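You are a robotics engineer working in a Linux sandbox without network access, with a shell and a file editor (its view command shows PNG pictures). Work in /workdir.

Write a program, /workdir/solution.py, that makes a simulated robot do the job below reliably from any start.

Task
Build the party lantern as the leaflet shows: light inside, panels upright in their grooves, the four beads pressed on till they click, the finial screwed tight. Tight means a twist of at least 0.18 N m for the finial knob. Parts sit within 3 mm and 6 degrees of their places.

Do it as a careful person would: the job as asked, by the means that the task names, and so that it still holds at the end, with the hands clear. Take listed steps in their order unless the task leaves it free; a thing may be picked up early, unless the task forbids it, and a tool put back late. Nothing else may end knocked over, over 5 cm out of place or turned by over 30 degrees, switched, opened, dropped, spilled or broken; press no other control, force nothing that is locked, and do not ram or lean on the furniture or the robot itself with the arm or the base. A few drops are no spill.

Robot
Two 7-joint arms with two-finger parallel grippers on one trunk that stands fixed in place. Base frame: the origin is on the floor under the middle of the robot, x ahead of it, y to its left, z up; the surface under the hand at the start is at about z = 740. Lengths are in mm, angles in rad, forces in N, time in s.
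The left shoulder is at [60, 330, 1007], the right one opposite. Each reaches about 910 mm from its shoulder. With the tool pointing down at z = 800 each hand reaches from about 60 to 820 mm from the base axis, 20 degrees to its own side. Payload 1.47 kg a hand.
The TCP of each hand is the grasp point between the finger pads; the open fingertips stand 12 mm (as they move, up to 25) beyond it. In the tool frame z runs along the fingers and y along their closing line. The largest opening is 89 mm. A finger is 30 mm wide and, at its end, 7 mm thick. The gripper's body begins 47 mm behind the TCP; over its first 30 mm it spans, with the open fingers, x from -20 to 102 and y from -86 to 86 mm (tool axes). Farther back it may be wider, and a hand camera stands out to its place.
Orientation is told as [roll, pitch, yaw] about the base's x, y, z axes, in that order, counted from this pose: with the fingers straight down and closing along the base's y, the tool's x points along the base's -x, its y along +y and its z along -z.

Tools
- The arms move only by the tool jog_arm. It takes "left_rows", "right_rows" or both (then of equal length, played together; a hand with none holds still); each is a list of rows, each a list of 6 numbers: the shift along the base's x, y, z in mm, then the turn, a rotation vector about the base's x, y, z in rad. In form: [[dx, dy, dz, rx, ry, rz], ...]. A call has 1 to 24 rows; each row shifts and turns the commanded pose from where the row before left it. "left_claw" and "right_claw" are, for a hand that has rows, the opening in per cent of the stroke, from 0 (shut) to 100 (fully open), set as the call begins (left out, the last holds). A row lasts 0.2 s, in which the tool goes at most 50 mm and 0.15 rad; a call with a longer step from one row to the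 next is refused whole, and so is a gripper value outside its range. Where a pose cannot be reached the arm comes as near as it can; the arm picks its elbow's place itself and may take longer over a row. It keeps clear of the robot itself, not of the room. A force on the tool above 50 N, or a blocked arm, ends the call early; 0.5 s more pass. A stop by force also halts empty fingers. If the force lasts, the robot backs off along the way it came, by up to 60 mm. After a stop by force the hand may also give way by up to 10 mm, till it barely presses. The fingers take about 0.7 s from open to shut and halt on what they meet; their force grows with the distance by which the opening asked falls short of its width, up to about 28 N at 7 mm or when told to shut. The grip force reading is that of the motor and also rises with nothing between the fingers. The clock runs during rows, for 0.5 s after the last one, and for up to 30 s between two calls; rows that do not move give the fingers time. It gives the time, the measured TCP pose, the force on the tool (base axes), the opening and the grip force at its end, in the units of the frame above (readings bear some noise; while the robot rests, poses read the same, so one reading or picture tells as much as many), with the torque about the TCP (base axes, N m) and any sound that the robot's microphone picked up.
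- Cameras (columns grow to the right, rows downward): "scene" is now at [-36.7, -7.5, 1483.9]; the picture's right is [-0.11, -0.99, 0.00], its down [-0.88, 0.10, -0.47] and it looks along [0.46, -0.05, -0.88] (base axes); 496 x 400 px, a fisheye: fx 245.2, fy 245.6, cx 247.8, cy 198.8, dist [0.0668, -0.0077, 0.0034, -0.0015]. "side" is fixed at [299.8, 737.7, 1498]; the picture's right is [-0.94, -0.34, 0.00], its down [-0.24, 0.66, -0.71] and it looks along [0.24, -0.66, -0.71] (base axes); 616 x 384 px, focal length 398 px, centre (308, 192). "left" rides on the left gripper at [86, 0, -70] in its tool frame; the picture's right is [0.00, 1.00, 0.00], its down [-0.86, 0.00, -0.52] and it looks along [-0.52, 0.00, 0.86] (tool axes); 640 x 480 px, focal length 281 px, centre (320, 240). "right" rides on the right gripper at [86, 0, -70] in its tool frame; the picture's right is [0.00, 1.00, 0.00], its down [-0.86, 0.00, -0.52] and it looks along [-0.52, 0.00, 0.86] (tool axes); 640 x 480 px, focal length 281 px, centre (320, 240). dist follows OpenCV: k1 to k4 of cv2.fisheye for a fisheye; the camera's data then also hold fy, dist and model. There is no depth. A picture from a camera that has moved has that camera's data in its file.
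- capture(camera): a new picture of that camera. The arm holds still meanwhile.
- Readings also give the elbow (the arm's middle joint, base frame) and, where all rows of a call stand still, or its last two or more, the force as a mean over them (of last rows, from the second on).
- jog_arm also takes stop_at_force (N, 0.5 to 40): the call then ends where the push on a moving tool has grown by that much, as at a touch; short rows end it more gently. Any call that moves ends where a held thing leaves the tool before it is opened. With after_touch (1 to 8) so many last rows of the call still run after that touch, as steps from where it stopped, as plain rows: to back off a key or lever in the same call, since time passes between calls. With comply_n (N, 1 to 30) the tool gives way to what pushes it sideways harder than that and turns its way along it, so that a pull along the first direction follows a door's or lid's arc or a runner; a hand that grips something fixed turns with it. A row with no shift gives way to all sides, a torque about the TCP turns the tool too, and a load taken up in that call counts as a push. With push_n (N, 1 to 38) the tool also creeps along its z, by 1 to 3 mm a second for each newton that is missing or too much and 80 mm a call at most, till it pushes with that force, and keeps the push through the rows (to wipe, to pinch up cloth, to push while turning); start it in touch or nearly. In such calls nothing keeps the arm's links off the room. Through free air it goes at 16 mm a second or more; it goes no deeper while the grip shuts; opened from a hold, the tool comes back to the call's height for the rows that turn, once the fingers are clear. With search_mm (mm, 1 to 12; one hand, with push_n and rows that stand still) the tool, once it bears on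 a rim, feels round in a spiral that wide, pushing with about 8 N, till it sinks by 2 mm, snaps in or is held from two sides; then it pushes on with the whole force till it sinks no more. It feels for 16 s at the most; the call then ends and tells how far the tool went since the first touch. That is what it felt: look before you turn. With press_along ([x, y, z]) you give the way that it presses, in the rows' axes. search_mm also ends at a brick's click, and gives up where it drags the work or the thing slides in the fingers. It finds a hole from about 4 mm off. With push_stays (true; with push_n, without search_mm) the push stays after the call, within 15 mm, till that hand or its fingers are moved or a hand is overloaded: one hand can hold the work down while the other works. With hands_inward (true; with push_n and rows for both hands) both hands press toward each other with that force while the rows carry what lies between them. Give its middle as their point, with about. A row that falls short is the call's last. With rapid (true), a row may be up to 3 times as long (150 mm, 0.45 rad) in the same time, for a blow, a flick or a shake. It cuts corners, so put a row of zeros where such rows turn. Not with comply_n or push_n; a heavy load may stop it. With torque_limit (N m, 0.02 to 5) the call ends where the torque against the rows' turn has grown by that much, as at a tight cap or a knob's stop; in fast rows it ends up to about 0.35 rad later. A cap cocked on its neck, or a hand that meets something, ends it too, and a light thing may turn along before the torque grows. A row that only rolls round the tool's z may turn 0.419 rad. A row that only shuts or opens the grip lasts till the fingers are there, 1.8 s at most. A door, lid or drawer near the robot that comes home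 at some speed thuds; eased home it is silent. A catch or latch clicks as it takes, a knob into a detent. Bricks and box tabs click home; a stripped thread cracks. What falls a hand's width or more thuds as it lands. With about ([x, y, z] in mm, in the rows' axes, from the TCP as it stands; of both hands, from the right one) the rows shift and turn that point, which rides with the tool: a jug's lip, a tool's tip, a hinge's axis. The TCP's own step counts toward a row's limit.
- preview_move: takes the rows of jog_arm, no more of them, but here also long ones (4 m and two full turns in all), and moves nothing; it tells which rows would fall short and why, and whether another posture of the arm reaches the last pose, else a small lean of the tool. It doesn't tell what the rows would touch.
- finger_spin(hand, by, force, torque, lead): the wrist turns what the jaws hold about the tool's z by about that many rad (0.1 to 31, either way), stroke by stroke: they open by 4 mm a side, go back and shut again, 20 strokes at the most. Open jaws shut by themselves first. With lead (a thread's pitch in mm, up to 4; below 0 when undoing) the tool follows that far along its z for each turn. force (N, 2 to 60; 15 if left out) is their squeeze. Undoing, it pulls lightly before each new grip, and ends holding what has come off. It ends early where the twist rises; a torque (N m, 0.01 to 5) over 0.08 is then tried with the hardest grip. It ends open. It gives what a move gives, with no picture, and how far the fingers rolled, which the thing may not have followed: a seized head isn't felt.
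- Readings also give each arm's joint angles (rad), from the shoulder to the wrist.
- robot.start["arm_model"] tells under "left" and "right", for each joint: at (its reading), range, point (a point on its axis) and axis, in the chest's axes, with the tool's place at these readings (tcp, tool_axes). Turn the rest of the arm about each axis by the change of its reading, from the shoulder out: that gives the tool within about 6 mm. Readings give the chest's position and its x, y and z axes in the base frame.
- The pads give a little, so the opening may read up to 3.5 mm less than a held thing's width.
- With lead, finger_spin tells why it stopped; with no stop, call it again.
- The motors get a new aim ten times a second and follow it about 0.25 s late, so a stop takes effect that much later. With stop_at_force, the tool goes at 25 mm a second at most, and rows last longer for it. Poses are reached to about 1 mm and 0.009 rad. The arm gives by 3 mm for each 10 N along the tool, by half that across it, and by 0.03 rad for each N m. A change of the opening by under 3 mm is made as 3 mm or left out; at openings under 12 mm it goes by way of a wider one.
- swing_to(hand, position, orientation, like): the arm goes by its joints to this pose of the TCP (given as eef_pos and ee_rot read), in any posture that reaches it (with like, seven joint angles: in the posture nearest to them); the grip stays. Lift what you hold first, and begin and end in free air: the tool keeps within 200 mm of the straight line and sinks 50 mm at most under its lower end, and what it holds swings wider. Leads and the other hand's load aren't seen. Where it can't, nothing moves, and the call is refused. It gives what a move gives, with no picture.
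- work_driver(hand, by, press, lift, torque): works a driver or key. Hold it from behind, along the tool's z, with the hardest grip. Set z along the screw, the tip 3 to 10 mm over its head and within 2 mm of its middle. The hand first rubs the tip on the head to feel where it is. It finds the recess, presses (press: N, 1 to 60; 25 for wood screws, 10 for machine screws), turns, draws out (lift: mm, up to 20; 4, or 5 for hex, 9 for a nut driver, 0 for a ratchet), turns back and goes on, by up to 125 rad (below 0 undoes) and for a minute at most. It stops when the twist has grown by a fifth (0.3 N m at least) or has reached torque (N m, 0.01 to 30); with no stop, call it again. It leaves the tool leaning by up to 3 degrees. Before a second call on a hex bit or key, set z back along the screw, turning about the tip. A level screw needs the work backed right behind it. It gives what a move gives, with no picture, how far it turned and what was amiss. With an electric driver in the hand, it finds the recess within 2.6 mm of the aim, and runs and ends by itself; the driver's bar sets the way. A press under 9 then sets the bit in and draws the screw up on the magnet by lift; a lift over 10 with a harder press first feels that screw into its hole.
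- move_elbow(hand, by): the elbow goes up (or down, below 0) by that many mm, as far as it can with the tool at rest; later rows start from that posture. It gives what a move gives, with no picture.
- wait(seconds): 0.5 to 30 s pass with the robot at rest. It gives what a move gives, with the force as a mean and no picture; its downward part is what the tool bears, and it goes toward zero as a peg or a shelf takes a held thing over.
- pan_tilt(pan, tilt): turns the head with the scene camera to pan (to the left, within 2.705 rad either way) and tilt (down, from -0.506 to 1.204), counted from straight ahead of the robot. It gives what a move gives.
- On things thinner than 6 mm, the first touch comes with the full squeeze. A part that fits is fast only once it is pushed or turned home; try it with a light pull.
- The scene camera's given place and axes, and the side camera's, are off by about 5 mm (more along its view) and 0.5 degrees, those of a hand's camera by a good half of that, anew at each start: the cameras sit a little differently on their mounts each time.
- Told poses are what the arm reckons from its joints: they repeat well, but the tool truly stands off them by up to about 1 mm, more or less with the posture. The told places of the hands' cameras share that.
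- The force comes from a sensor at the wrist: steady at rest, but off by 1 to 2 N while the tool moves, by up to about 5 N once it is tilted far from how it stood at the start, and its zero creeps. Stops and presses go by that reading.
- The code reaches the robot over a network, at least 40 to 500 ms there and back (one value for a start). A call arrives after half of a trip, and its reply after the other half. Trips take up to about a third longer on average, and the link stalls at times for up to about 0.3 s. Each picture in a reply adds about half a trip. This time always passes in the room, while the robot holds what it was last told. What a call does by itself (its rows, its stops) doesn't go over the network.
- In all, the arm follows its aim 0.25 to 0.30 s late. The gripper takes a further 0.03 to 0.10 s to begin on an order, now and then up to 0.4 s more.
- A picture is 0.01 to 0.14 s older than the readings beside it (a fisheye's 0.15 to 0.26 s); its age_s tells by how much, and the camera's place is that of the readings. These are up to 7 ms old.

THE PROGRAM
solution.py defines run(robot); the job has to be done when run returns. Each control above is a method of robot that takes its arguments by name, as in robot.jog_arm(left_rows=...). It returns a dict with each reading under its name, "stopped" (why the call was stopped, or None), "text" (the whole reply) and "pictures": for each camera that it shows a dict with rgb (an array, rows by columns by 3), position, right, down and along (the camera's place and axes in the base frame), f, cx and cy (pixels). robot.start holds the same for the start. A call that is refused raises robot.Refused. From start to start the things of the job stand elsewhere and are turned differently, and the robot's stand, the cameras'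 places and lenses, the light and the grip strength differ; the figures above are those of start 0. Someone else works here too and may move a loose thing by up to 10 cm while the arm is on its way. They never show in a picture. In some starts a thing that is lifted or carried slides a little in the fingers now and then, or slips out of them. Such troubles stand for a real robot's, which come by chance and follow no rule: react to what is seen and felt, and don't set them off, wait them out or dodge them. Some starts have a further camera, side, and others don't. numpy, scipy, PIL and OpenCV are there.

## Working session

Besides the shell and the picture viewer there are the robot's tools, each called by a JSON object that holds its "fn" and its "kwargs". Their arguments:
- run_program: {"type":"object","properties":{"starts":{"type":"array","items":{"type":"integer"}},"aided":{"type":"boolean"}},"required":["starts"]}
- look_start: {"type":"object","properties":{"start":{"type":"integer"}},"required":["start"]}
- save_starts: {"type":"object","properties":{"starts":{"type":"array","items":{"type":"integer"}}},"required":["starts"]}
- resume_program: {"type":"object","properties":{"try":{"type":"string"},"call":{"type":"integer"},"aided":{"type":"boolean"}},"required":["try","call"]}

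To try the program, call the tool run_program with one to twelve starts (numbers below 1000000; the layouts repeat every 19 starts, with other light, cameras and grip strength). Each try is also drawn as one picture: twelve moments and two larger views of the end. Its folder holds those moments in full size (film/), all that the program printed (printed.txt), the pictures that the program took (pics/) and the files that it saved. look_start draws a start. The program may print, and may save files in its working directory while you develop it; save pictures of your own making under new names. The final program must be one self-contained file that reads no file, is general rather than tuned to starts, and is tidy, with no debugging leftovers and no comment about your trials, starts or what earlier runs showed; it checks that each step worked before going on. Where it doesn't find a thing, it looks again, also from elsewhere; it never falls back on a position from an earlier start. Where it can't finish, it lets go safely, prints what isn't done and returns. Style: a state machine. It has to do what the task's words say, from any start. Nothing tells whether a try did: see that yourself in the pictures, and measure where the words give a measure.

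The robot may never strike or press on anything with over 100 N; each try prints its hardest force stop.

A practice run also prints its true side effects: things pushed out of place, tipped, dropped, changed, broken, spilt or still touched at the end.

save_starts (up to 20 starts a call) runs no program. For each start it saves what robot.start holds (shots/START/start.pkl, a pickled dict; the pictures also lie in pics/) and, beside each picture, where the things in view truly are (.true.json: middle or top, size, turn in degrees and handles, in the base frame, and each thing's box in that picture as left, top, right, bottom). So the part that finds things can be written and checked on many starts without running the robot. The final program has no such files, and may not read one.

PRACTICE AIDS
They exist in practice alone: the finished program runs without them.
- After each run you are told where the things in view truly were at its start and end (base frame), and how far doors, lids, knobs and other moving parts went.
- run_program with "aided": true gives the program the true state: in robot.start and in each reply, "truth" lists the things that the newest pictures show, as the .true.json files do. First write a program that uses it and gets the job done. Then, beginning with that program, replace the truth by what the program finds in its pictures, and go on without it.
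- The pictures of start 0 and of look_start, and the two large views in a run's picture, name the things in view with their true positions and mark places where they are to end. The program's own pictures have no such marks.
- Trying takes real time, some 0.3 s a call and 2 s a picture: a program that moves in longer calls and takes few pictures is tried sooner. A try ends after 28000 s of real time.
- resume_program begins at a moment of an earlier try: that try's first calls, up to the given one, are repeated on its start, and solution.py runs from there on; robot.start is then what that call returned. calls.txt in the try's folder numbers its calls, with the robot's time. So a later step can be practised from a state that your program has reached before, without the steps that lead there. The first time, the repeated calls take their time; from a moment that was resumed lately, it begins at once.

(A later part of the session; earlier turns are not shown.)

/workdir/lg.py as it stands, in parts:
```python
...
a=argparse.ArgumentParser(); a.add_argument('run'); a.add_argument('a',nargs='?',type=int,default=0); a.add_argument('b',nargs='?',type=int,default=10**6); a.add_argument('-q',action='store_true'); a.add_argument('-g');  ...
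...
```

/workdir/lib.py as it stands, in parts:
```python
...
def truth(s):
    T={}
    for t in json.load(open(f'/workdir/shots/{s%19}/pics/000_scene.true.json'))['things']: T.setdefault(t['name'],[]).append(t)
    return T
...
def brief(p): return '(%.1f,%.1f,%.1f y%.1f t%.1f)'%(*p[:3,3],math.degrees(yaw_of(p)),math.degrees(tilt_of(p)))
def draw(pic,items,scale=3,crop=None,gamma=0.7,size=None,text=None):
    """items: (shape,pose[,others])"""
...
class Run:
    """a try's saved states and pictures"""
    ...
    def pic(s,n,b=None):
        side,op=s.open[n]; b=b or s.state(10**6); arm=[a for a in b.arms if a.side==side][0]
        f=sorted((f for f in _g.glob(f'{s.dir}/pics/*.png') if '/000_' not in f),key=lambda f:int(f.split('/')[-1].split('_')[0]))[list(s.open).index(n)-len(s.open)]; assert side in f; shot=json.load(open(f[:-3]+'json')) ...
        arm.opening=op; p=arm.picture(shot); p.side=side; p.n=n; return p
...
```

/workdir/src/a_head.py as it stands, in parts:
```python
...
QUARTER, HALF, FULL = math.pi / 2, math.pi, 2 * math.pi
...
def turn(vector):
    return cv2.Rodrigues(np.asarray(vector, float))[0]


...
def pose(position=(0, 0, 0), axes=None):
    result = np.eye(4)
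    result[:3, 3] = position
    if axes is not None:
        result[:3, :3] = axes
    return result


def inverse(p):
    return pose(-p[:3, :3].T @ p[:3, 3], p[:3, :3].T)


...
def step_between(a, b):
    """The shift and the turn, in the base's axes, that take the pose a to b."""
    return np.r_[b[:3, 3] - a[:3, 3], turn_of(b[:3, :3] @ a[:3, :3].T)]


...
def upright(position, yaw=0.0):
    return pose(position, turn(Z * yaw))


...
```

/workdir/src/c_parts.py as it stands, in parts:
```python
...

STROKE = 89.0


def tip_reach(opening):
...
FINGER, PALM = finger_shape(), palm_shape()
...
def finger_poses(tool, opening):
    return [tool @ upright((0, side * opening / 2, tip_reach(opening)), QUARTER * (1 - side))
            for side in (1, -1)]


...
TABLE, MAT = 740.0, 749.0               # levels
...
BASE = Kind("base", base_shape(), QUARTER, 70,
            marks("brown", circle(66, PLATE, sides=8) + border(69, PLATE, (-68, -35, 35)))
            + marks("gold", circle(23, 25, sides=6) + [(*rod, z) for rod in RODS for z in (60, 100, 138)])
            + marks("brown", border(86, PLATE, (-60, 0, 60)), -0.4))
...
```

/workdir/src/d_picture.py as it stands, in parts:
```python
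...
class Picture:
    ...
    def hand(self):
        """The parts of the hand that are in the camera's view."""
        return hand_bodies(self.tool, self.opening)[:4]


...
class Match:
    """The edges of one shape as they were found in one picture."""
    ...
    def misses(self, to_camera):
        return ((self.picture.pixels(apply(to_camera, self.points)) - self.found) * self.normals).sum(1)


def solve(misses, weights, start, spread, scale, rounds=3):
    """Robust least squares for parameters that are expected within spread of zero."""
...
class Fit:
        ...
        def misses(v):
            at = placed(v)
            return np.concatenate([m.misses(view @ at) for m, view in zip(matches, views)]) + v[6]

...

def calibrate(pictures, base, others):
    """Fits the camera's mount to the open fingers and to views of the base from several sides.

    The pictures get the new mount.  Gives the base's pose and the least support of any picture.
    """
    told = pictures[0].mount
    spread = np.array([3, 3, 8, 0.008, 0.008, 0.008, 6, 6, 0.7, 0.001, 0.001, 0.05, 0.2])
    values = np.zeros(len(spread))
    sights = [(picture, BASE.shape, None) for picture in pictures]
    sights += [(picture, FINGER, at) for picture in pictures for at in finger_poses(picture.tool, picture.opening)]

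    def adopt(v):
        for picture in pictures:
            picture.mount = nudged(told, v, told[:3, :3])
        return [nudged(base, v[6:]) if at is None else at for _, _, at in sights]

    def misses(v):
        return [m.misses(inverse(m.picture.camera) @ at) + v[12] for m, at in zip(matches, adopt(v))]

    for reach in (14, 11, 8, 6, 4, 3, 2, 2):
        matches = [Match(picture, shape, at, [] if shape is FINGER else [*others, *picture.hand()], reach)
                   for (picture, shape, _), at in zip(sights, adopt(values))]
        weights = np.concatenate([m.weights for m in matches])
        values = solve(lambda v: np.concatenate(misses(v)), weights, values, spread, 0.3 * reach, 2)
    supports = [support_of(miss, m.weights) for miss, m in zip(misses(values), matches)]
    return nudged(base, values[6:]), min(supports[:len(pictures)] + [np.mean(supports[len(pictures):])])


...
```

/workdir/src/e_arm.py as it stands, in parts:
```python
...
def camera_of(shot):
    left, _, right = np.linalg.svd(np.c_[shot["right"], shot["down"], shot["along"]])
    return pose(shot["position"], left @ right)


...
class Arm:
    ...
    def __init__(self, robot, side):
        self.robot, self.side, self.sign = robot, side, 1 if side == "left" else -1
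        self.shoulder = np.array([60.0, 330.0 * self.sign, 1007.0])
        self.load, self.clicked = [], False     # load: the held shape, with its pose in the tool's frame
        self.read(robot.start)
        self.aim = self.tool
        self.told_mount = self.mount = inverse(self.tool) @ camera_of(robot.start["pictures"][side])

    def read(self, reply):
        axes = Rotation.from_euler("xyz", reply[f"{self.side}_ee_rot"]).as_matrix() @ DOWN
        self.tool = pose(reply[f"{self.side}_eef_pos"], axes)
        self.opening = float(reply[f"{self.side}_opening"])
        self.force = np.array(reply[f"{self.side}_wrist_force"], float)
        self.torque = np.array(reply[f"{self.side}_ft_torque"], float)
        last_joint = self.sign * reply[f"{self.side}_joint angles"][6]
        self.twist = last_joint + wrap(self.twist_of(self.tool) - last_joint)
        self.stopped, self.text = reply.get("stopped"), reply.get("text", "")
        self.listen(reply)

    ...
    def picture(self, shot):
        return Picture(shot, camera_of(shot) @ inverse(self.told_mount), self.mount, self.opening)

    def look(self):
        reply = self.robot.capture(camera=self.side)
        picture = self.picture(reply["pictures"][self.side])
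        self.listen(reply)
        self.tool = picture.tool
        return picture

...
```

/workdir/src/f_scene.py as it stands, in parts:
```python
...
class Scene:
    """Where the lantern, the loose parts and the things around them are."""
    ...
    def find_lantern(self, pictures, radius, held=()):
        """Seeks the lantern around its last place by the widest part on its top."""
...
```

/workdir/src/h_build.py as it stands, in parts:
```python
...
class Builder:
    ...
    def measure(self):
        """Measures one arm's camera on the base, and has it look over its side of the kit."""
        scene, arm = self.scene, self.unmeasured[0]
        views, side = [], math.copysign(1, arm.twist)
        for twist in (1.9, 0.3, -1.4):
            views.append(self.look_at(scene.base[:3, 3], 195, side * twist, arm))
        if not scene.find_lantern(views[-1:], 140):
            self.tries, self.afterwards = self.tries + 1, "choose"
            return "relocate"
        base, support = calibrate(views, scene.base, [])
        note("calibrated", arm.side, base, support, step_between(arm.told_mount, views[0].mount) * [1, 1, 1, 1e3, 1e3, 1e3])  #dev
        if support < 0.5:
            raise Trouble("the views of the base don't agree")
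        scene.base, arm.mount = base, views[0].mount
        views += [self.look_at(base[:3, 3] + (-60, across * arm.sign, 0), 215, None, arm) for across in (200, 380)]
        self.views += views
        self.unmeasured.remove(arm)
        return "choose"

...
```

```bash
cd /workdir && python3 - <<'EOF'
def sub(f,a,b):
    s=open(f).read(); assert s.count(a)==1,(f,a,s.count(a)); open(f,'w').write(s.replace(a,b))
sub('src/c_parts.py','''STROKE = 89.0
''','''STROKE = 89.0
MOUNT = pose((86.3, 0, -70.2), turn(Y * -0.5438) @ turn(Z * QUARTER))       # the camera's told pose on the tool
''')
sub('src/e_arm.py','''        self.read(robot.start)
        self.aim = self.tool
        self.told_mount = self.mount = inverse(self.tool) @ camera_of(robot.start["pictures"][side])
''','''        self.mount = MOUNT
        told = camera_of(robot.start["pictures"][side]) @ inverse(MOUNT)
        self.offset = told[:3, 3] - robot.start[f"{side}_eef_pos"]      # from the readings to the camera's places
        self.read(robot.start)
        self.aim = self.tool
''')
sub('src/e_arm.py','''pose(reply[f"{self.side}_eef_pos"], axes)''','''pose(reply[f"{self.side}_eef_pos"] + self.offset, axes)''')
sub('src/e_arm.py','''inverse(self.told_mount), self.mount''','''inverse(MOUNT), self.mount''')
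sub('src/e_arm.py','''        self.tool = picture.tool
''','''        self.offset = self.offset + 0.2 * np.clip(picture.tool[:3, 3] - self.tool[:3, 3], -0.5, 0.5)
        self.tool = picture.tool
''')
sub('src/h_build.py','arm.told_mount','MOUNT')
EOF
cat > t_cal.py <<'EOF'
from lib import *
import re
print(MOUNT)
for s in sys.argv[1:]:
    r=Run(s); T=truth(int(s.split('start')[1]))['lantern base'][0]; log=open(r.dir+'/log.txt').read()
    for m in re.finditer(r'calibrated (left|right) \(([-\d.]+),([-\d.]+),[\d.]+ y([-\d.]+) t[\d.]+\) ([\d.]+)',log):
        ns=[int(x) for x in re.findall(r'\n(\d+) capture',log[:m.start()])][-3:]
        ps=[r.pic(n) for n in ns]
        for p in ps: p.mount=MOUNT
        sc=Scene(); sc.base=upright((float(m[2]),float(m[3]),MAT),math.radians(float(m[4]))); ok=sc.find_lantern(ps[-1:],140)
        base,sup=calibrate(ps,sc.base,[])
        print(s,m[1],ns,brief(base),'%.2f (was %s)'%(sup,m[5]),step_between(MOUNT,ps[0].mount)*[1,1,1,1e3,1e3,1e3],T['centre'][:2],T['yaw'])
EOF
python3 t_cal.py $(ls runs | grep 011_)
```

```text
[[  0.    -0.86  -0.52  86.3 ]
 [  1.     0.     0.     0.  ]
 [  0.    -0.52   0.86 -70.2 ]
 [  0.     0.     0.     1.  ]]
011_start0 left [3, 5, 7] (542.9,142.1,748.1 y1.7 t0.1) 0.85 (was 0.85) [ 2.09 -1.25 -0.7  -3.15  1.17 -1.94] [542.0, 142.0] -88.0
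011_start0 right [14, 16, 18] (544.1,141.9,748.8 y1.7 t0.1) 0.88 (was 0.88) [-5.58  1.8   4.89  0.33 -1.   -2.76] [542.0, 142.0] -88.0
011_start1 left [3, 5, 7] (434.0,17.6,748.2 y1.4 t0.1) 0.87 (was 0.86) [-3.59  2.01  3.56 -2.73  0.94  6.32] [435.0, 17.0] -89.0
011_start1 right [14, 16, 18] (433.7,18.3,747.8 y1.4 t0.0) 0.82 (was 0.81) [-0.97  0.12  1.76  5.04  1.3  -4.95] [435.0, 17.0] -89.0
011_start10 left [3, 5, 7] (639.9,1.2,748.3 y-0.1 t0.0) 0.75 (was 0.73) [-1.21  2.14 -0.11 -2.01  2.33 -0.09] [640.0, 0.0] -90.0
011_start10 right [14, 16, 18] (639.7,1.2,748.1 y0.0 t0.0) 0.80 (was 0.74) [ 2.79 -3.15 -2.49  0.02 -2.54  4.48] [640.0, 0.0] -90.0
011_start11 left [3, 5, 7] (494.6,17.9,747.6 y-23.7 t0.1) 0.68 (was 0.59) [ 0.66 -4.01  0.29  7.3   0.25 17.18] [494.0, 17.0] -23.0
011_start11 right [14, 16, 18] (494.2,17.2,748.2 y-22.9 t0.0) 0.82 (was 0.81) [ 0.09  0.02 -2.51  6.6   2.51  5.13] [494.0, 17.0] -23.0
011_start13 left [3, 5, 7] (512.6,20.8,748.2 y-7.6 t0.0) 0.87 (was 0.83) [2.61 2.19 0.59 8.59 3.35 5.04] [513.0, 22.0] 82.0
011_start13 right [14, 16, 18] (512.5,21.7,748.3 y-7.6 t0.0) 0.72 (was 0.70) [-2.41  0.39  0.6   2.63 -1.75  1.08] [513.0, 22.0] 82.0
011_start15 left [3, 5, 7] (581.2,9.8,747.8 y-3.6 t0.1) 0.85 (was 0.85) [-1.68 -0.13  5.25  2.07  1.19  4.21] [583.0, 10.0] 87.0
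011_start15 right [14, 16, 18] (581.3,9.8,748.5 y-3.4 t0.1) 0.85 (was 0.81) [-3.17 -1.45  5.79 -0.74  2.74 -0.91] [583.0, 10.0] 87.0
011_start16 left [3, 5, 7] (579.3,83.5,748.4 y-2.0 t0.0) 0.82 (was 0.82) [ 2.14 -1.08 -1.05  1.98 -5.28 -0.42] [580.0, 83.0] -92.0
011_start16 right [14, 16, 18] (579.1,83.9,747.8 y-1.9 t0.1) 0.77 (was 0.78) [-2.   -1.92  1.8  -1.25  3.93 -5.27] [580.0, 83.0] -92.0
011_start17 left [3, 5, 7] (453.7,87.0,748.5 y-2.3 t0.0) 0.86 (was 0.82) [-2.45  0.32  2.4   2.63  2.07 -0.97] [453.0, 88.0] 178.0
011_start17 right [14, 16, 18] (453.7,88.1,748.5 y-2.3 t0.0) 0.76 (was 0.81) [ 2.83 -0.5  -2.52  1.96 -0.05  1.82] [453.0, 88.0] 178.0
011_start18 left [3, 5, 7] (436.9,33.0,748.0 y-20.5 t0.1) 0.90 (was 0.91) [-2.38  0.6   2.58 -2.22  2.86  3.61] [436.0, 32.0] -21.0
011_start18 right [14, 16, 18] (437.8,31.8,748.7 y-20.7 t0.1) 0.85 (was 0.85) [-2.28  0.21  1.88  0.36 -2.15 -4.95] [436.0, 32.0] -21.0
011_start5 left [3, 5, 7] (440.1,-49.0,748.3 y-0.1 t0.0) 0.90 (was 0.87) [ 1.41 -1.11 -1.42 -0.35  0.78 -0.3 ] [440.0, -50.0] -90.0
011_start5 right [14, 16, 18] (440.3,-49.8,748.2 y-0.0 t0.1) 0.78 (was 0.77) [-0.54  2.11  3.25 -3.1  -0.72  1.28] [440.0, -50.0] -90.0
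011_start7 left [3, 5, 7] (439.9,-49.0,748.3 y-0.1 t0.1) 0.81 (was 0.80) [-4.87 -2.76  1.7  -2.45  0.25 -3.37] [440.0, -50.0] -90.0
011_start7 right [14, 16, 18] (440.2,-49.2,748.5 y-0.1 t0.1) 0.81 (was 0.79) [-0.35 -1.16  2.77  5.69 -0.79  2.56] [440.0, -50.0] -90.0
011_start8 left [3, 5, 7] (388.2,-22.8,748.8 y7.4 t0.0) 0.89 (was 0.87) [-2.91  1.02  3.73  0.49  3.29 -5.18] [389.0, -23.0] 7.0
011_start8 right [14, 16, 18] (387.7,-22.4,748.6 y7.4 t0.1) 0.88 (was 0.88) [ 1.98  1.07 -3.01 -0.02  4.51 -6.33] [389.0, -23.0] 7.0
```

```bash
cd /workdir && cat > /tmp/a.py <<'EOF'
import sys; sys.path.insert(0,'/workdir')
from lib import *
r=Run('011_start11'); ps=[r.pic(n) for n in (3,5,7)]
for p in ps: p.mount=MOUNT
base,sup=calibrate(ps,upright((494.2,17.2,MAT),math.radians(-22.9)),[]); print(brief(base),sup,step_between(MOUNT,ps[0].mount)*[1,1,1,1e3,1e3,1e3])
ims=[draw(p,[(BASE.shape,base)]+[(FINGER,at) for at in finger_poses(p.tool,p.opening)],crop=[120,60,520,420],scale=1.35) for p in ps]
cv2.imwrite('v/a.png',np.hstack(ims)[...,::-1])
EOF
python3 /tmp/a.py; python3 lg.py 011_start11 0 40 -w 170 -q | head -40
```

```text
(494.7,17.9,747.9 y-23.3 t0.1) 0.7518767102380487 [ 0.59 -4.82 -0.12  7.33  0.48 10.41]
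# 011_start11
 find lantern (497.7,23.8,741.8 y-22.9 t0.4) 0.65 (497.7,23.8,741.8 y-22.9 t0.4) 0.65 (496.7,25.6,742.8 y-24.2 t0.3) 0.49 (497.7,23.8,741.8 y-22.9 t0.4) 0.65
 TRUTH lantern base [494.0, 17.0, 822.0] y-23.0 t0.0 | battery light [371.0, -299.0, 772.0] y2.0 t0.0 | lantern post [360.0, 155.0, 804.0] y-90.0 t0.0 | lantern post [420
 find lantern (499.9,11.9,747.7 y-22.7 t0.4) 0.89 (486.5,11.5,737.4 y-15.6 t1.8) 0.36 (495.6,25.0,750.1 y-33.5 t0.9) 0.18 (499.7,11.5,746.7 y-22.8 t0.5) 0.85
 calibrated left (494.5,18.0,746.5 y-24.5 t0.1) 0.59 [0.57 -3.4 1.3 3.1 0.69 30.1]
 find lantern (491.9,15.9,746.0 y-22.6 t0.4) 0.92 (493.4,25.1,743.2 y-13.8 t0.5) 0.33 (483.8,7.5,747.8 y-32.5 t0.1) 0.32 (491.9,15.9,746.0 y-22.6 t0.4) 0.92
 calibrated right (494.2,17.2,748.0 y-22.7 t0.1) 0.81 [0.338 -2.2 -2.2 0.511 1.3 -1.5]
 store (358.5,156.1,747.0 y0.1 t0.4) 0.33 (418.9,155.7,747.8 y0.1 t0.2) 0.27
 TROUBLE the posts and panels were not found
 store (358.3,155.4,746.7 y-0.7 t0.4) 0.46 (418.3,154.6,746.8 y-0.7 t0.4) 0.41 (477.8,157.2,745.6 y-1.1 t0.5) 0.34
 leaflet (686.2,9.2,740.0 y-4.6 t0.0)
 found large roof (372.6,-188.1,749.0 y-0.2 t0.0) 0.57
 found top frame (525.2,-204.6,749.0 y90.4 t0.0) 0.70
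 found small roof (680.3,-392.7,740.0 y56.6 t0.0) 0.89
 found light (371.3,-299.8,749.0 y-6.6 t0.0) 0.61
 found bead (319.6,291.4,749.0 y-82.9 t0.0) 0.82
 found bead (320.3,114.1,758.0 y-27.4 t90.0) 0.58
 found bead (285.1,77.2,749.0 y147.1 t90.0) 0.54
 plan light right 0.55 lean 0.00 0.00 (371.3,-299.8,782.0 y128.4 t0.0) (494.2,17.2,801.1 y157.3 t0.1) ok
```

View /workdir/v/a.png

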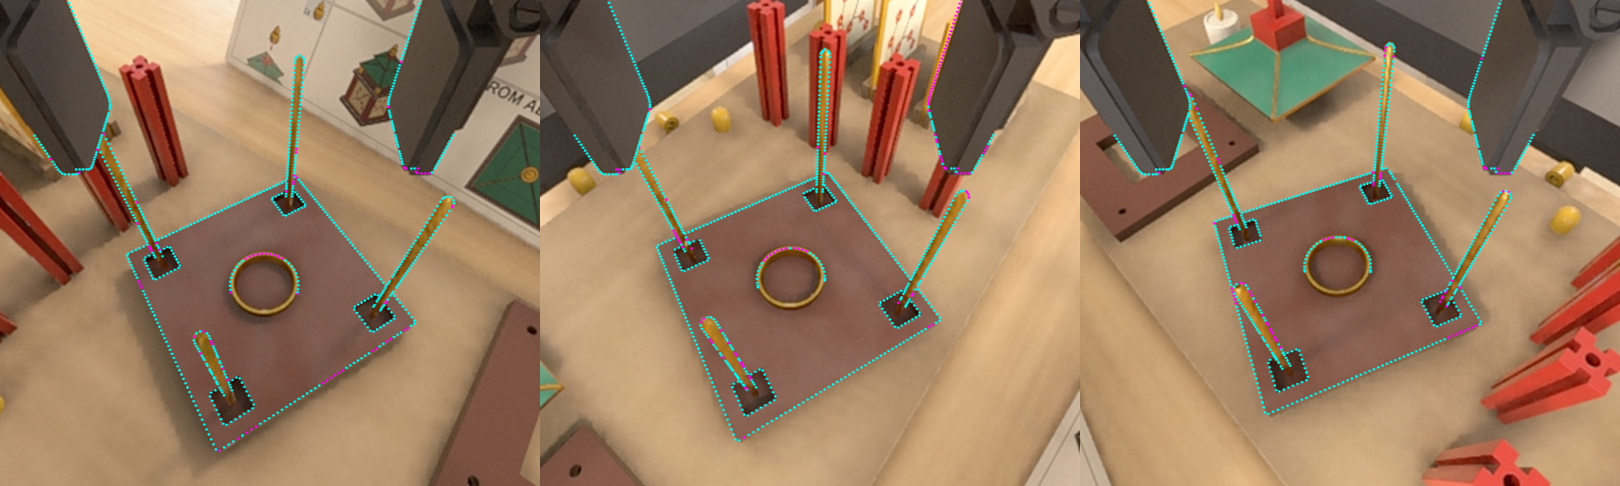

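```bash
cd /workdir && python3 - <<'EOF'
def sub(f,a,b):
    s=open(f).read(); assert s.count(a)==1,(f,a,s.count(a)); open(f,'w').write(s.replace(a,b))
sub('src/d_picture.py','''    for reach in (14, 11, 8, 6, 4, 3, 2, 2):
        matches = [Match(picture, shape, at, [] if shape is FINGER else [*others, *picture.hand()], reach)
                   for (picture, shape, _), at in zip(sights, adopt(values))]
        weights = np.concatenate([m.weights for m in matches])
        values = solve(lambda v: np.concatenate(misses(v)), weights, values, spread, 0.3 * reach, 2)
''','''    for used, reaches in ((sights[:len(pictures)], (18, 14, 10, 6, 4)), (sights, (9, 7, 5, 4, 3, 2, 2))):
        for reach in reaches:
            matches = [Match(picture, shape, at, [] if shape is FINGER else picture.hand(), reach)
                       for (picture, shape, _), at in zip(used, adopt(values))]
            weights = np.concatenate([m.weights for m in matches])
            values = solve(lambda v: np.concatenate(misses(v)), weights, values, spread, 0.3 * reach, 2)
''')
sub('src/d_picture.py','def calibrate(pictures, base, others):','def calibrate(pictures, base):')
sub('src/d_picture.py','spread = np.array([3, 3, 8, 0.008,','spread = np.array([4, 4, 6, 0.008,')
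sub('src/h_build.py','calibrate(views, scene.base, [])','calibrate(views, scene.base)')
sub('t_cal.py','sc.base,[])','sc.base)')
sub('t_cal.py','print(MOUNT)','')
EOF
python3 t_cal.py $(ls runs | grep 011_) | cut -c10-140
```

```text
0 left [3, 5, 7] (542.9,142.1,748.1 y1.7 t0.1) 0.85 (was 0.85) [ 2.1  -1.25 -0.7  -3.17  1.12 -1.94] [542.0, 142.0] -88.0
0 right [14, 16, 18] (544.1,141.9,748.8 y1.7 t0.1) 0.88 (was 0.88) [-5.58  1.8   4.89  0.33 -0.98 -2.74] [542.0, 142.0] -88.0
1 left [3, 5, 7] (434.0,17.6,748.2 y1.4 t0.1) 0.86 (was 0.86) [-3.59  2.01  3.56 -2.74  0.95  6.32] [435.0, 17.0] -89.0
1 right [14, 16, 18] (433.7,18.3,747.8 y1.4 t0.0) 0.82 (was 0.81) [-0.96  0.12  1.76  5.04  1.27 -4.97] [435.0, 17.0] -89.0
10 left [3, 5, 7] (639.9,1.2,748.3 y-0.1 t0.1) 0.75 (was 0.73) [-1.21  2.14 -0.11 -2.    2.32 -0.09] [640.0, 0.0] -90.0
10 right [14, 16, 18] (639.7,1.2,748.1 y0.0 t0.0) 0.79 (was 0.74) [ 2.79 -3.16 -2.49  0.02 -2.54  4.39] [640.0, 0.0] -90.0
11 left [3, 5, 7] (494.7,17.9,748.1 y-22.9 t0.1) 0.83 (was 0.59) [ 0.4  -5.48 -0.46  7.76  1.25  4.14] [494.0, 17.0] -23.0
11 right [14, 16, 18] (494.2,17.2,748.2 y-22.9 t0.0) 0.82 (was 0.81) [ 0.09  0.02 -2.51  6.6   2.51  5.13] [494.0, 17.0] -23.0
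13 left [3, 5, 7] (512.6,20.8,748.2 y-7.6 t0.0) 0.88 (was 0.83) [2.61 2.19 0.59 8.58 3.35 5.05] [513.0, 22.0] 82.0
13 right [14, 16, 18] (512.5,21.7,748.3 y-7.6 t0.0) 0.72 (was 0.70) [-2.41  0.4   0.6   2.64 -1.75  1.16] [513.0, 22.0] 82.0
15 left [3, 5, 7] (581.2,9.8,747.8 y-3.6 t0.1) 0.85 (was 0.85) [-1.67 -0.14  5.25  2.08  1.18  4.19] [583.0, 10.0] 87.0
15 right [14, 16, 18] (581.3,9.8,748.5 y-3.4 t0.1) 0.84 (was 0.81) [-3.18 -1.45  5.79 -0.74  2.75 -0.91] [583.0, 10.0] 87.0
16 left [3, 5, 7] (579.3,83.5,748.4 y-2.0 t0.0) 0.82 (was 0.82) [ 2.14 -1.08 -1.05  1.99 -5.25 -0.43] [580.0, 83.0] -92.0
16 right [14, 16, 18] (579.1,83.9,747.8 y-1.9 t0.1) 0.77 (was 0.78) [-2.   -1.92  1.8  -1.26  3.93 -5.3 ] [580.0, 83.0] -92.0
17 left [3, 5, 7] (453.7,87.0,748.5 y-2.3 t0.0) 0.86 (was 0.82) [-2.44  0.33  2.4   2.62  2.04 -0.87] [453.0, 88.0] 178.0
17 right [14, 16, 18] (453.7,88.1,748.5 y-2.3 t0.0) 0.76 (was 0.81) [ 2.83 -0.5  -2.51  1.96 -0.05  1.84] [453.0, 88.0] 178.0
18 left [3, 5, 7] (436.9,33.0,748.0 y-20.5 t0.1) 0.90 (was 0.91) [-2.38  0.6   2.58 -2.22  2.86  3.61] [436.0, 32.0] -21.0
18 right [14, 16, 18] (437.8,31.8,748.7 y-20.7 t0.1) 0.85 (was 0.85) [-2.28  0.21  1.88  0.36 -2.14 -4.94] [436.0, 32.0] -21.0
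5 left [3, 5, 7] (440.1,-49.0,748.3 y-0.1 t0.0) 0.90 (was 0.87) [ 1.41 -1.1  -1.41 -0.35  0.8  -0.24] [440.0, -50.0] -90.0
5 right [14, 16, 18] (440.3,-49.8,748.2 y-0.0 t0.1) 0.78 (was 0.77) [-0.54  2.12  3.25 -3.09 -0.73  1.32] [440.0, -50.0] -90.0
7 left [3, 5, 7] (439.9,-49.0,748.3 y-0.1 t0.1) 0.81 (was 0.80) [-4.87 -2.76  1.7  -2.46  0.28 -3.39] [440.0, -50.0] -90.0
7 right [14, 16, 18] (440.2,-49.2,748.5 y-0.1 t0.1) 0.81 (was 0.79) [-0.35 -1.16  2.77  5.69 -0.79  2.56] [440.0, -50.0] -90.0
8 left [3, 5, 7] (388.2,-22.8,748.8 y7.4 t0.0) 0.89 (was 0.87) [-2.91  1.02  3.73  0.49  3.29 -5.16] [389.0, -23.0] 7.0
8 right [14, 16, 18] (387.7,-22.4,748.6 y7.4 t0.1) 0.88 (was 0.88) [ 1.98  1.08 -3.01 -0.02  4.5  -6.25] [389.0, -23.0] 7.0
```

```bash
cd /workdir && python3 lg.py 011_start11 40 310 -w 190 -g 'TROUBLE|slid|swung|STOP.*(left the|limit)|lowered|searched|checked|plan |inspected' | cut -c1-170 | tail -62
```

```text
# 011_start11
53  lowered 0.87 [-0.4 0.3 0.4]
57  checked (-0.2,-0.8,0.9 y0.1 t0.3) 0.87 115
60  plan post left 0.86 lean 0.00 0.50 (538.3,153.2,852.0 y179.3 t0.0) (566.5,47.9,862.4 y157.4 t0.3) ok
68 68 L[0 0 23.8 0 -0 -0]x1 -> t144.3 [539.2 152.7 903.1] [0.002 0.002 -3.0] F[-0.1 0.1 0] T[-0.02 0.01 -0.01] o0.0 STOP stopped in row 1 (left hand): the held thing left
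68  TROUBLE the left arm was stopped: stopped in row 1 (left hand): the held thing left the tool; the commanded pose is now the measured one
72  plan post left 0.93 lean 0.00 0.00 (478.3,153.9,852.0 y-90.7 t0.0) (566.5,47.9,862.4 y157.4 t0.3) ok
92  lowered -1.57 [-1.4 0.7 3.6]
96  checked (0.1,-0.0,0.0 y-1.4 t0.2) 0.96 176
98  plan post left 0.17 lean 0.00 0.00 (418.3,154.7,852.0 y179.3 t0.0) (467.2,92.9,861.7 y155.2 t0.1) ok
118  lowered -1.20 [-2.2 1.3 4.5]
122  checked (-0.2,0.4,-1.0 y-0.7 t0.5) 0.93 173
124  plan post left 0.21 lean 0.00 0.00 (358.3,155.4,852.0 y179.3 t0.0) (420.2,-7.8,861.7 y154.2 t0.1) ok
142  lowered -1.07 [-1.4 0.2 2.9]
146  checked (-0.1,-0.4,-1.0 y-1.0 t0.4) 0.94 173
154  plan post left 0.17 lean 0.00 0.00 (537.5,159.0,852.0 y100.6 t0.0) (523.4,-56.3,862.1 y64.1 t0.2) ok
171  lowered 1.82 [-0.1 0 0.2]
175  checked (0.1,0.2,-1.0 y-1.2 t0.4) 0.93 166
177  plan panel left 0.04 lean 0.00 0.00 (539.9,283.2,841.5 y89.3 t0.0) (548.3,-4.2,859.1 y63.4 t0.0) ok
186  swung (-1.3,0.9,95.0 y1.5 t0.2) 0.68 0.66 182
191  lowered 0.12 [-0.7 -0.4 4.3]
195  checked (0.1,0.0,0.8 y-0.0 t0.4) 0.94 155
197  plan panel left 0.23 lean 0.00 0.00 (479.9,283.9,841.5 y89.3 t0.0) (522.6,69.9,859.2 y153.4 t0.1) ok
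212  lowered 98.17 [0.9 -0.5 0]
214  searched 17.00 [-0.1 -0.6 -0.3]
215  lowered 0.09 [-2.4 1.1 4.3]
219  checked (0.2,0.0,0.5 y-0.2 t0.4) 0.88 146
221  plan panel left 0.47 lean 0.00 0.00 (419.9,284.6,841.5 y-90.7 t0.0) (448.7,44.3,859.5 y65.4 t0.2) ok
230  swung (-1.3,0.9,94.9 y1.1 t0.1) 0.58 0.71 179
241  lowered 101.45 [0 -0.7 0.4]
243  searched 95.08 [-1.1 0.3 7.9]
244  lowered 95.00 [0.2 -0.5 0.9]
246  searched 92.62 [0.6 -0.1 8.6]
247  lowered 92.61 [0.3 -1.0 1.1]
248  TROUBLE the panel stops 91 mm short of its place
253  lowered 93.16 [0.3 0 -0.2]
255  searched 87.13 [1.6 -3.3 6.9]
256  lowered 85.82 [0.3 0.1 -0.3]
258  searched 63.34 [0 0 0.8]
259  lowered 63.34 [0 0.1 1.0]
260  slid (2.8,5.0,122.7 y-0.4 t0.6) 0.45 0.51 144
260  TROUBLE the panel stops 43 mm short of its place
266  lowered 56.06 [0.1 -0.1 0.3]
268  searched 50.17 [3.0 -2.8 5.8]
269  lowered 48.86 [0.5 -0.4 -0.3]
270  slid (3.1,5.8,136.6 y-0.3 t0.7) 0.55 0.50 149
270  TROUBLE the panel stops 36 mm short of its place
276  lowered 37.16 [0.1 -0.5 0.9]
278  searched 17.22 [-0.1 0 0.9]
279  lowered 17.22 [-0.1 0.1 0.6]
283  checked (0.0,-0.6,-3.5 y1.1 t3.4) 0.93 81
283  TROUBLE the panel is 4 mm off its place
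286  plan panel left 0.23 lean 0.00 0.00 (455.0,44.7,855.8 y66.1 t3.5) (449.4,47.2,859.5 y65.0 t0.1) ok
291 291 L[-5.3 3.8 -14.3 0.037 0.024 0]x1 -> t604.2 [460.2 41.6 915.8] [0.033 0.023 1.2] F[0.2 -1.6 4.1] T[0.08 0.07 -0.01] o18.0 STOP stopped in row 1 (left hand): the f
291  TROUBLE the left arm was stopped: stopped in row 1 (left hand): the force on the tool passed its limit at 58 N (the readings are from after the stop); the commanded 
294  plan panel left 0.20 lean 0.00 0.00 (453.7,45.4,855.8 y68.4 t3.5) (449.4,47.2,859.5 y65.0 t0.1) ok
299 299 L[-6.0 3.3 -14.4 0.025 0.018 -0]x1 -> t611.2 [458.5 42.7 916.0] [0.032 0.021 1.2] F[0.5 -0.8 4.9] T[0.05 0.07 -0.01] o18.0 STOP stopped in row 1 (left hand): the 
299  TROUBLE the left arm was stopped: stopped in row 1 (left hand): the force on the tool passed its limit at 59 N (the readings are from after the stop); the commanded 
302  plan panel left 0.20 lean 0.00 0.00 (451.7,46.0,855.8 y67.4 t3.5) (449.4,47.2,859.5 y65.0 t0.1) ok
```

```bash
cd /workdir && grep -n TROUBLE runs/011_start7/log.txt | head -1; N=$(python3 lg.py 011_start7 -g TROUBLE | sed -n 2p | cut -d' ' -f1); python3 lg.py 011_start7 $((N-14)) $((N+4)) -w 250; grep -E "^($((N-3))|$((N-2))|$((N-1))|$N) " runs/011_start7/log.txt | grep -o "j7.*" | cut -c1-300
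```

```text
832:     TROUBLE the left arm fell short of its pose
# 011_start7
 plan bead left 3.05 lean 0.00 0.40 (293.5,-49.4,776.5 y14.6 t0.0) (503.4,-92.9,909.8 y-133.8 t0.1) ok
== approach call 365 clock 645 real 3568 cpu 86 bead 4 tries 1
366 L[-26.4 -12.1 0 0 0 -3.0]x24 c35.96 -> t657.9 [297.0 -47.7 929.0] [-0.002 -0.003 0.644] F[-0.2 0.2 -0.3] T[-0.01 -0.03 -0.02] o31.6
367 L[-3.3 -1.5 -107.5 -0 0 -0.38]x7 c35.96 -> t660.1 [294.0 -49.6 821.0] [-0.002 -0.009 0.262] F[0.1 0 -0.1] T[0 0.03 -0.02] o31.6
 track bead (301.1,-47.9,749.0 y118.3 t0.0) 0.75 58 moved 0.54
== grasp call 368 clock 660 real 3590 cpu 86 bead 4 tries 2
369 L[-0.084 -0.539 -10.0 0 -0 0]x1 -> t661.6 [293.2 -49.8 811.2] [-0.002 -0.005 0.26] F[0 0 -0.2] T[-0.01 0.01 -0.02] o31.6
370 L[0 0 -35.0 0 0 0]x4 saf=6 -> t664.2 [293.5 -49.8 776.2] [-0.002 -0.007 0.262] F[0.1 0.3 -0.1] T[-0.04 0.02 -0.01] o31.6
 track bead (301.4,-48.0,749.0 y118.5 t0.0) 0.76 64 moved 0.26
372 L[0 0 0 0 0 0]x1 c0.00 -> t665.9 [293.5 -49.8 776.3] [-0.002 -0.007 0.262] F[-0.1 0.3 0] T[-0.03 0 -0.01] o17.6
373 L[0 0 28.0 0 0 0]x2 saf=20 -> t667.9 [294.6 -49.6 804.4] [-0.002 -0.007 0.262] F[-0.1 0.4 -0.1] T[-0.05 -0.01 -0.01] o17.6
374 L[0 0 17.0 0 -0 -0]x1 -> t668.9 [293.6 -49.6 821.7] [-0.004 -0.005 0.262] F[-0.1 0.6 -0.3] T[-0.07 -0.02 -0.01] o17.6
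 TRUTH corner bead [302.0, -48.0, 805.0] y47.0 t0.0
 held (-7.9,0.0,28.2 y-0.0 t0.0) 0.74 0.60 53
== carry call 375 clock 669 real 3633 cpu 86 bead 4 tries 2
376 L[139.9 -28.7 137.8 -0 -0 2.5]x24 -> t675.2 [433.5 -78.1 959.0] [-0.005 -0.004 2.7] F[-0.2 0.2 -0.2] T[-0.03 -0.04 -0.01] o17.6
377 L[69.9 -14.3 -20.0 -0 -0 1.2]x12 -> t678.0 [490.4 -87.1 959.3] [0.002 -0.007 -2.6] F[0 0.3 -0.4] T[-0.04 0 -0.01] o17.6 TEXT left hand out of reach, approached as far as the arm can: row 9 (row 9: joint 1 at its end (1 is at the shoulder); short 
378 L[12.8 -5.8 -20.0 -0 0 0.233]x2 -> t679.0 [493.5 -86.8 956.5] [0.003 -0.007 -2.5] F[0.1 0.4 -0.2] T[-0.04 0.02 -0.01] o17.6 TEXT left hand out of reach, approached as far as the arm can: row 1 (row 1: joint 1 at its end (1 is at the shoulder); sh
 TROUBLE the left arm fell short of its pose
== recover call 378 clock 679 real 3681 cpu 86 bead 4 tries 3
379 L[0 0 5.0 0 0 0]x1 saf=15 -> t680.0 [493.6 -86.8 961.8] [0.002 -0.007 -2.5] F[0.1 0.3 -0.3] T[-0.04 0.01 -0.02] o17.6
== carry call 379 clock 680 real 3685 cpu 86 bead 4 tries 3
380 L[9.7 -6.1 -22.2 0 -0 0.199]x4 -> t681.1 [494.9 -87.3 961.0] [0.009 -0.012 -2.5] F[0 0.5 -0.3] T[-0.08 0.02 -0.01] o17.6 TEXT left hand out of reach, approached as far as the arm can: row 1 (row 1: joint 1 at its end (1 is at the shoulder); short
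381 L[8.3 -5.6 -21.7 -0 0 0.147]x1 -> t682.1 [497.9 -87.1 956.6] [0.009 -0.013 -2.4] F[0.1 0.3 -0.2] T[-0.04 0.01 -0.01] o17.6 TEXT left hand out of reach, approached as far as the arm can: row 1 (row 1: joint 1 at its end (1 is at the shoulder); sho
 TROUBLE the left arm fell short of its pose
== recover call 381 clock 682 real 3695 cpu 86 bead 4 tries 4
382 L[0 0 5.0 0 0 0]x1 saf=15 -> t683.9 [497.0 -87.1 961.6] [0.009 -0.013 -2.4] F[-0.1 0.3 -0.2] T[-0.03 -0.01 -0.01] o17.6
== carry call 382 clock 684 real 3703 cpu 86 bead 4 tries 4
j7 1.02 TEXT left joints allow a turn about the tool's z of: [4.189, -2.269] KEYS {"left joints allow a turn about the tool's z of": [4.189, -2.269]}
j7 1.88 TEXT left hand out of reach, approached as far as the arm can: row 9 (row 9: joint 1 at its end (1 is at the shoulder); short by 5.0 mm and 0.087 rad) / left joints allow a turn about the tool's z of: [4.887, -1.047] KEYS {'left hand out of reach, approached as far as the arm can': 'row 9 (r
j7 1.91 TEXT left hand out of reach, approached as far as the arm can: row 1 (row 1: joint 1 at its end (1 is at the shoulder); short by 8.0 mm and 0.07 rad) / left joints allow a turn about the tool's z of: [4.887, -1.047] KEYS {'left hand out of reach, approached as far as the arm can': 'row 1 (ro
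```

```bash
cd /workdir && python3 lg.py 011_start17 494 516 -w 200 | grep -v TRUTH; grep -E "^(49[0-9]|51[0-6]) jog" runs/011_start17/log.txt | grep -o "j7.*" | cut -c1-220
```

```text
# 011_start17
494 R[-1.9 0 23.9 0 -0 -0]x1 -> t789.7 [475.9 -94.9 827.5] [0 0 3.0] F[0.2 -1.4 0.5] T[0.22 0.03 0.01] o25.3
 held (-2.2,0.0,25.7 y0.0 t0.0) 0.85 0.77 83
== carry call 495 clock 790 real 4615 cpu 78 finial 1 tries 2
496 R[-16.3 179.2 190.5 -0 0 0.058]x13 -> t794.6 [459.2 84.3 1018.1] [-0.002 0 3.1] F[0 -1.2 0.6] T[0.18 0.01 0] o25.3
== line_up call 496 clock 795 real 4650 cpu 78 finial 1 tries 2
 held (-2.1,-0.0,25.7 y-0.0 t0.0) 0.83 0.76 85
 lantern (456.3,84.9,748.4 y-2.1 t0.7) 0.80 456
 error [0.363 0.068 0.408 -2.1 1.0 -0.294]
 settled [0.363 0.068 0.408 -2.1 1.0 -0.294]
== seat call 497 clock 795 real 4653 cpu 79 finial 1 tries 2
498 R[0 0 -18.1 0 0 0]x10 saf=6 -> t797.3 [459.7 84.8 1009.9] [-0.004 0 3.1] F[0.1 -1.5 1.4] T[0.2 0 -0.01] o25.3 STOP stopped in row 8 (right hand): the force on the tool changed by as muc
 lowered 7.38 [0.1 -1.5 1.4]
 held (-2.0,-0.1,25.6 y-0.0 t0.0) 0.80 0.70 85
 lantern (456.0,85.0,748.5 y-2.1 t0.8) 0.80 444
 seated 7.62
== screw call 499 clock 797 real 4686 cpu 79 finial 1 tries 2
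500 finger_spin hand=right by=31 force=20 torque=0.25 lead=1.25 -> t860.0 [457.8 86.9 1009.0] [0.002 -0.007 1.4] F[0.3 -1.0 0.7] T[0.16 0.06 0] o38.7 TEXT fingers rolled: 8.343 / strokes: 9
 spun 6.51 [0.3 -1.0 0.7]  angles: [0.475, -0.887, -0.637, 2.203, -0.489, 1.703, -0.691] / left_elbow: [-103.9, 449.1, 1225.0] / right_eef_pos: [457.8, 86.9, 1009.0] / right_ee_rot: [0.002, -0.007, 1.
== tighten call 501 clock 860 real 5296 cpu 79 finial 1 tries 2
502 R[0 0 0 -0.005 -0.013 3.0]x24 c40.22 -> t865.8 [457.7 86.9 1008.4] [-0.004 0.002 -1.8] F[0.4 -1.0 0.8] T[0.16 0.08 0] o36.1
503 R[0 0 0 -0.001 -0 0.505]x4 c40.22 -> t867.4 [457.8 87.0 1008.9] [-0.002 -0.002 -1.3] F[0.4 -1.0 1.0] T[0.16 0.06 0] o36.1
504 R[0 0 0 0 0 0]x1 c0.00 -> t868.5 [457.6 86.9 1009.0] [0 -0.004 -1.3] F[-0.1 -1.2 1.0] T[0.15 0.06 0] o26.0
 before [0.15 0.06 0] (457.6,86.9,1009.0 y-76.1 t0.2)
505 R[0 0 0 0 0 -0.84]x24 torque_limit=0.12 -> t874.0 [457.1 87.0 1008.8] [0.004 0 -2.2] F[0.1 -0.9 0.8] T[0.18 0.05 0.01] o26.0
 after [0.18 0.05 0.01] (457.1,87.0,1008.8 y-124.4 t0.2)
 lantern (457.7,85.0,748.2 y-2.3 t0.5) 0.68 391
507 R[0 0 0 0 0 0]x1 c40.22 -> t875.5 [457.5 87.0 1008.9] [0.002 0 -2.2] F[0.5 -1.1 1.0] T[0.18 0.07 0] o36.1
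508 R[0 0 0 0 0 0.84]x7 c40.22 -> t877.6 [457.6 87.0 1009.1] [0.004 0.003 -1.3] F[0.4 -1.3 0.9] T[0.2 0.06 0] o36.1
509 R[0 0 0 0 0 0]x1 c0.00 -> t878.7 [457.6 86.9 1008.8] [0.004 0.002 -1.3] F[0 -1.2 1.0] T[0.18 0.05 0.01] o25.3
 before [0.18 0.05 0.01] (457.6,86.9,1008.8 y-76.3 t0.3)
510 R[0 0 0 0 0 -0.84]x24 torque_limit=0.22 -> t884.3 [457.1 87.0 1008.7] [0.004 0 -2.2] F[-0.1 -0.5 0.8] T[0.15 0 0.03] o25.3
 after [0.15 0 0.03] (457.1,87.0,1008.7 y-124.6 t0.2)
 lantern (457.8,85.1,748.5 y-2.5 t0.5) 0.66 391
512 R[0 0 0 0 0 0]x1 c40.22 -> t885.8 [457.2 86.9 1008.8] [0.004 0 -2.2] F[0.3 -0.9 0.9] T[0.15 0.04 0] o35.6
== release call 512 clock 886 real 5546 cpu 79 finial 1 tries 2
513 R[0 0 0 0 0 0]x1 c44.72 -> t887.0 [457.2 87.0 1008.7] [0.004 0 -2.2] F[0.3 -0.9 0.8] T[0.15 0.04 0] o39.6
514 R[0 0 55.0 0 0 0]x2 -> t888.1 [458.4 86.2 1026.5] [-0.005 0.002 -2.2] F[0.4 -1.3 0.6] T[0.2 0.07 -0.01] o39.6 TEXT right hand out of reach, approached as far as the arm can: row 2 (row 2: joint 1 
515 R[0 0 37.5 0 0 0]x1 -> t889.0 [459.7 85.2 1032.0] [0 0.011 -2.2] F[0.5 -1.0 0.9] T[0.17 0.06 -0.01] o39.6 TEXT right hand out of reach, approached as far as the arm can: row 1 (row 1: joint 1 at i
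 TROUBLE the right arm fell short of its pose
== recover call 515 clock 889 real 5556 cpu 79 finial 1 tries 3
516 R[0 0 5.0 0 0 0]x1 -> t890.0 [461.3 84.2 1038.0] [0 0.011 -2.2] F[0.4 -0.9 1.0] T[0.14 0.08 -0.01] o39.6
== choose call 516 clock 890 real 5558 cpu 79 finial 1 tries 3
== inspect call 516 clock 890 real 5558 cpu 79 finial 1 tries 3
j7 1.07 TEXT right joints allow a turn about the tool's z of: [2.094, -4.363] KEYS {"right joints allow a turn about the tool's z of": [2.094, -4.363]}
j7 1.07 TEXT right joints allow a turn about the tool's z of: [2.094, -4.363] KEYS {'left_mean force': [0.25, -0.1, -1.08], 'right_mean force': [0.35, -1.25, 1.02], "right joints allow a turn about the tool's z of": [2.0
j7 1.03 TEXT right joints allow a turn about the tool's z of: [2.094, -4.363] KEYS {"right joints allow a turn about the tool's z of": [2.094, -4.363]}
j7 0.99 TEXT right joints allow a turn about the tool's z of: [2.269, -4.363] KEYS {"right joints allow a turn about the tool's z of": [2.269, -4.363]}
j7 1.34 TEXT right joints allow a turn about the tool's z of: [1.745, -4.363] KEYS {"right joints allow a turn about the tool's z of": [1.745, -4.363]}
j7 1.35 STOP stopped in row 8 (right hand): the force on the tool changed by as muc TEXT right joints allow a turn about the tool's z of: [1.745, -4.363] KEYS {"right joints allow a turn about the tool's z of": [1.745, -
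j7 0.40 TEXT right joints allow a turn about the tool's z of: [2.793, -3.491] KEYS {"right joints allow a turn about the tool's z of": [2.793, -3.491]}
j7 0.40 TEXT right joints allow a turn about the tool's z of: [2.793, -3.491] KEYS {'left_mean force': [-0.05, -0.42, -1.21], 'right_mean force': [0.22, -0.87, 0.78], "right joints allow a turn about the tool's z of": [2
j7 0.40 TEXT right joints allow a turn about the tool's z of: [2.793, -3.491] KEYS {'left_mean force': [-0.09, -0.48, -1.24], 'right_mean force': [0.33, -0.92, 0.82], "right joints allow a turn about the tool's z of": [2
j7 0.36 TEXT right hand out of reach, approached as far as the arm can: row 2 (row 2: joint 1 at its end (1 is at the shoulder); short by 37.0 mm and 0.0 rad) / right joints allow a turn about the tool's z of: [2.618, -3
j7 0.36 TEXT right hand out of reach, approached as far as the arm can: row 1 (row 1: joint 1 at its end (1 is at the shoulder); short by 32.0 mm and 0.0 rad) / right joints allow a turn about the tool's z of: [2.618, -3
j7 0.35 TEXT right joints allow a turn about the tool's z of: [0.0, 0.0] KEYS {"right joints allow a turn about the tool's z of": [0.0, 0.0]}
```

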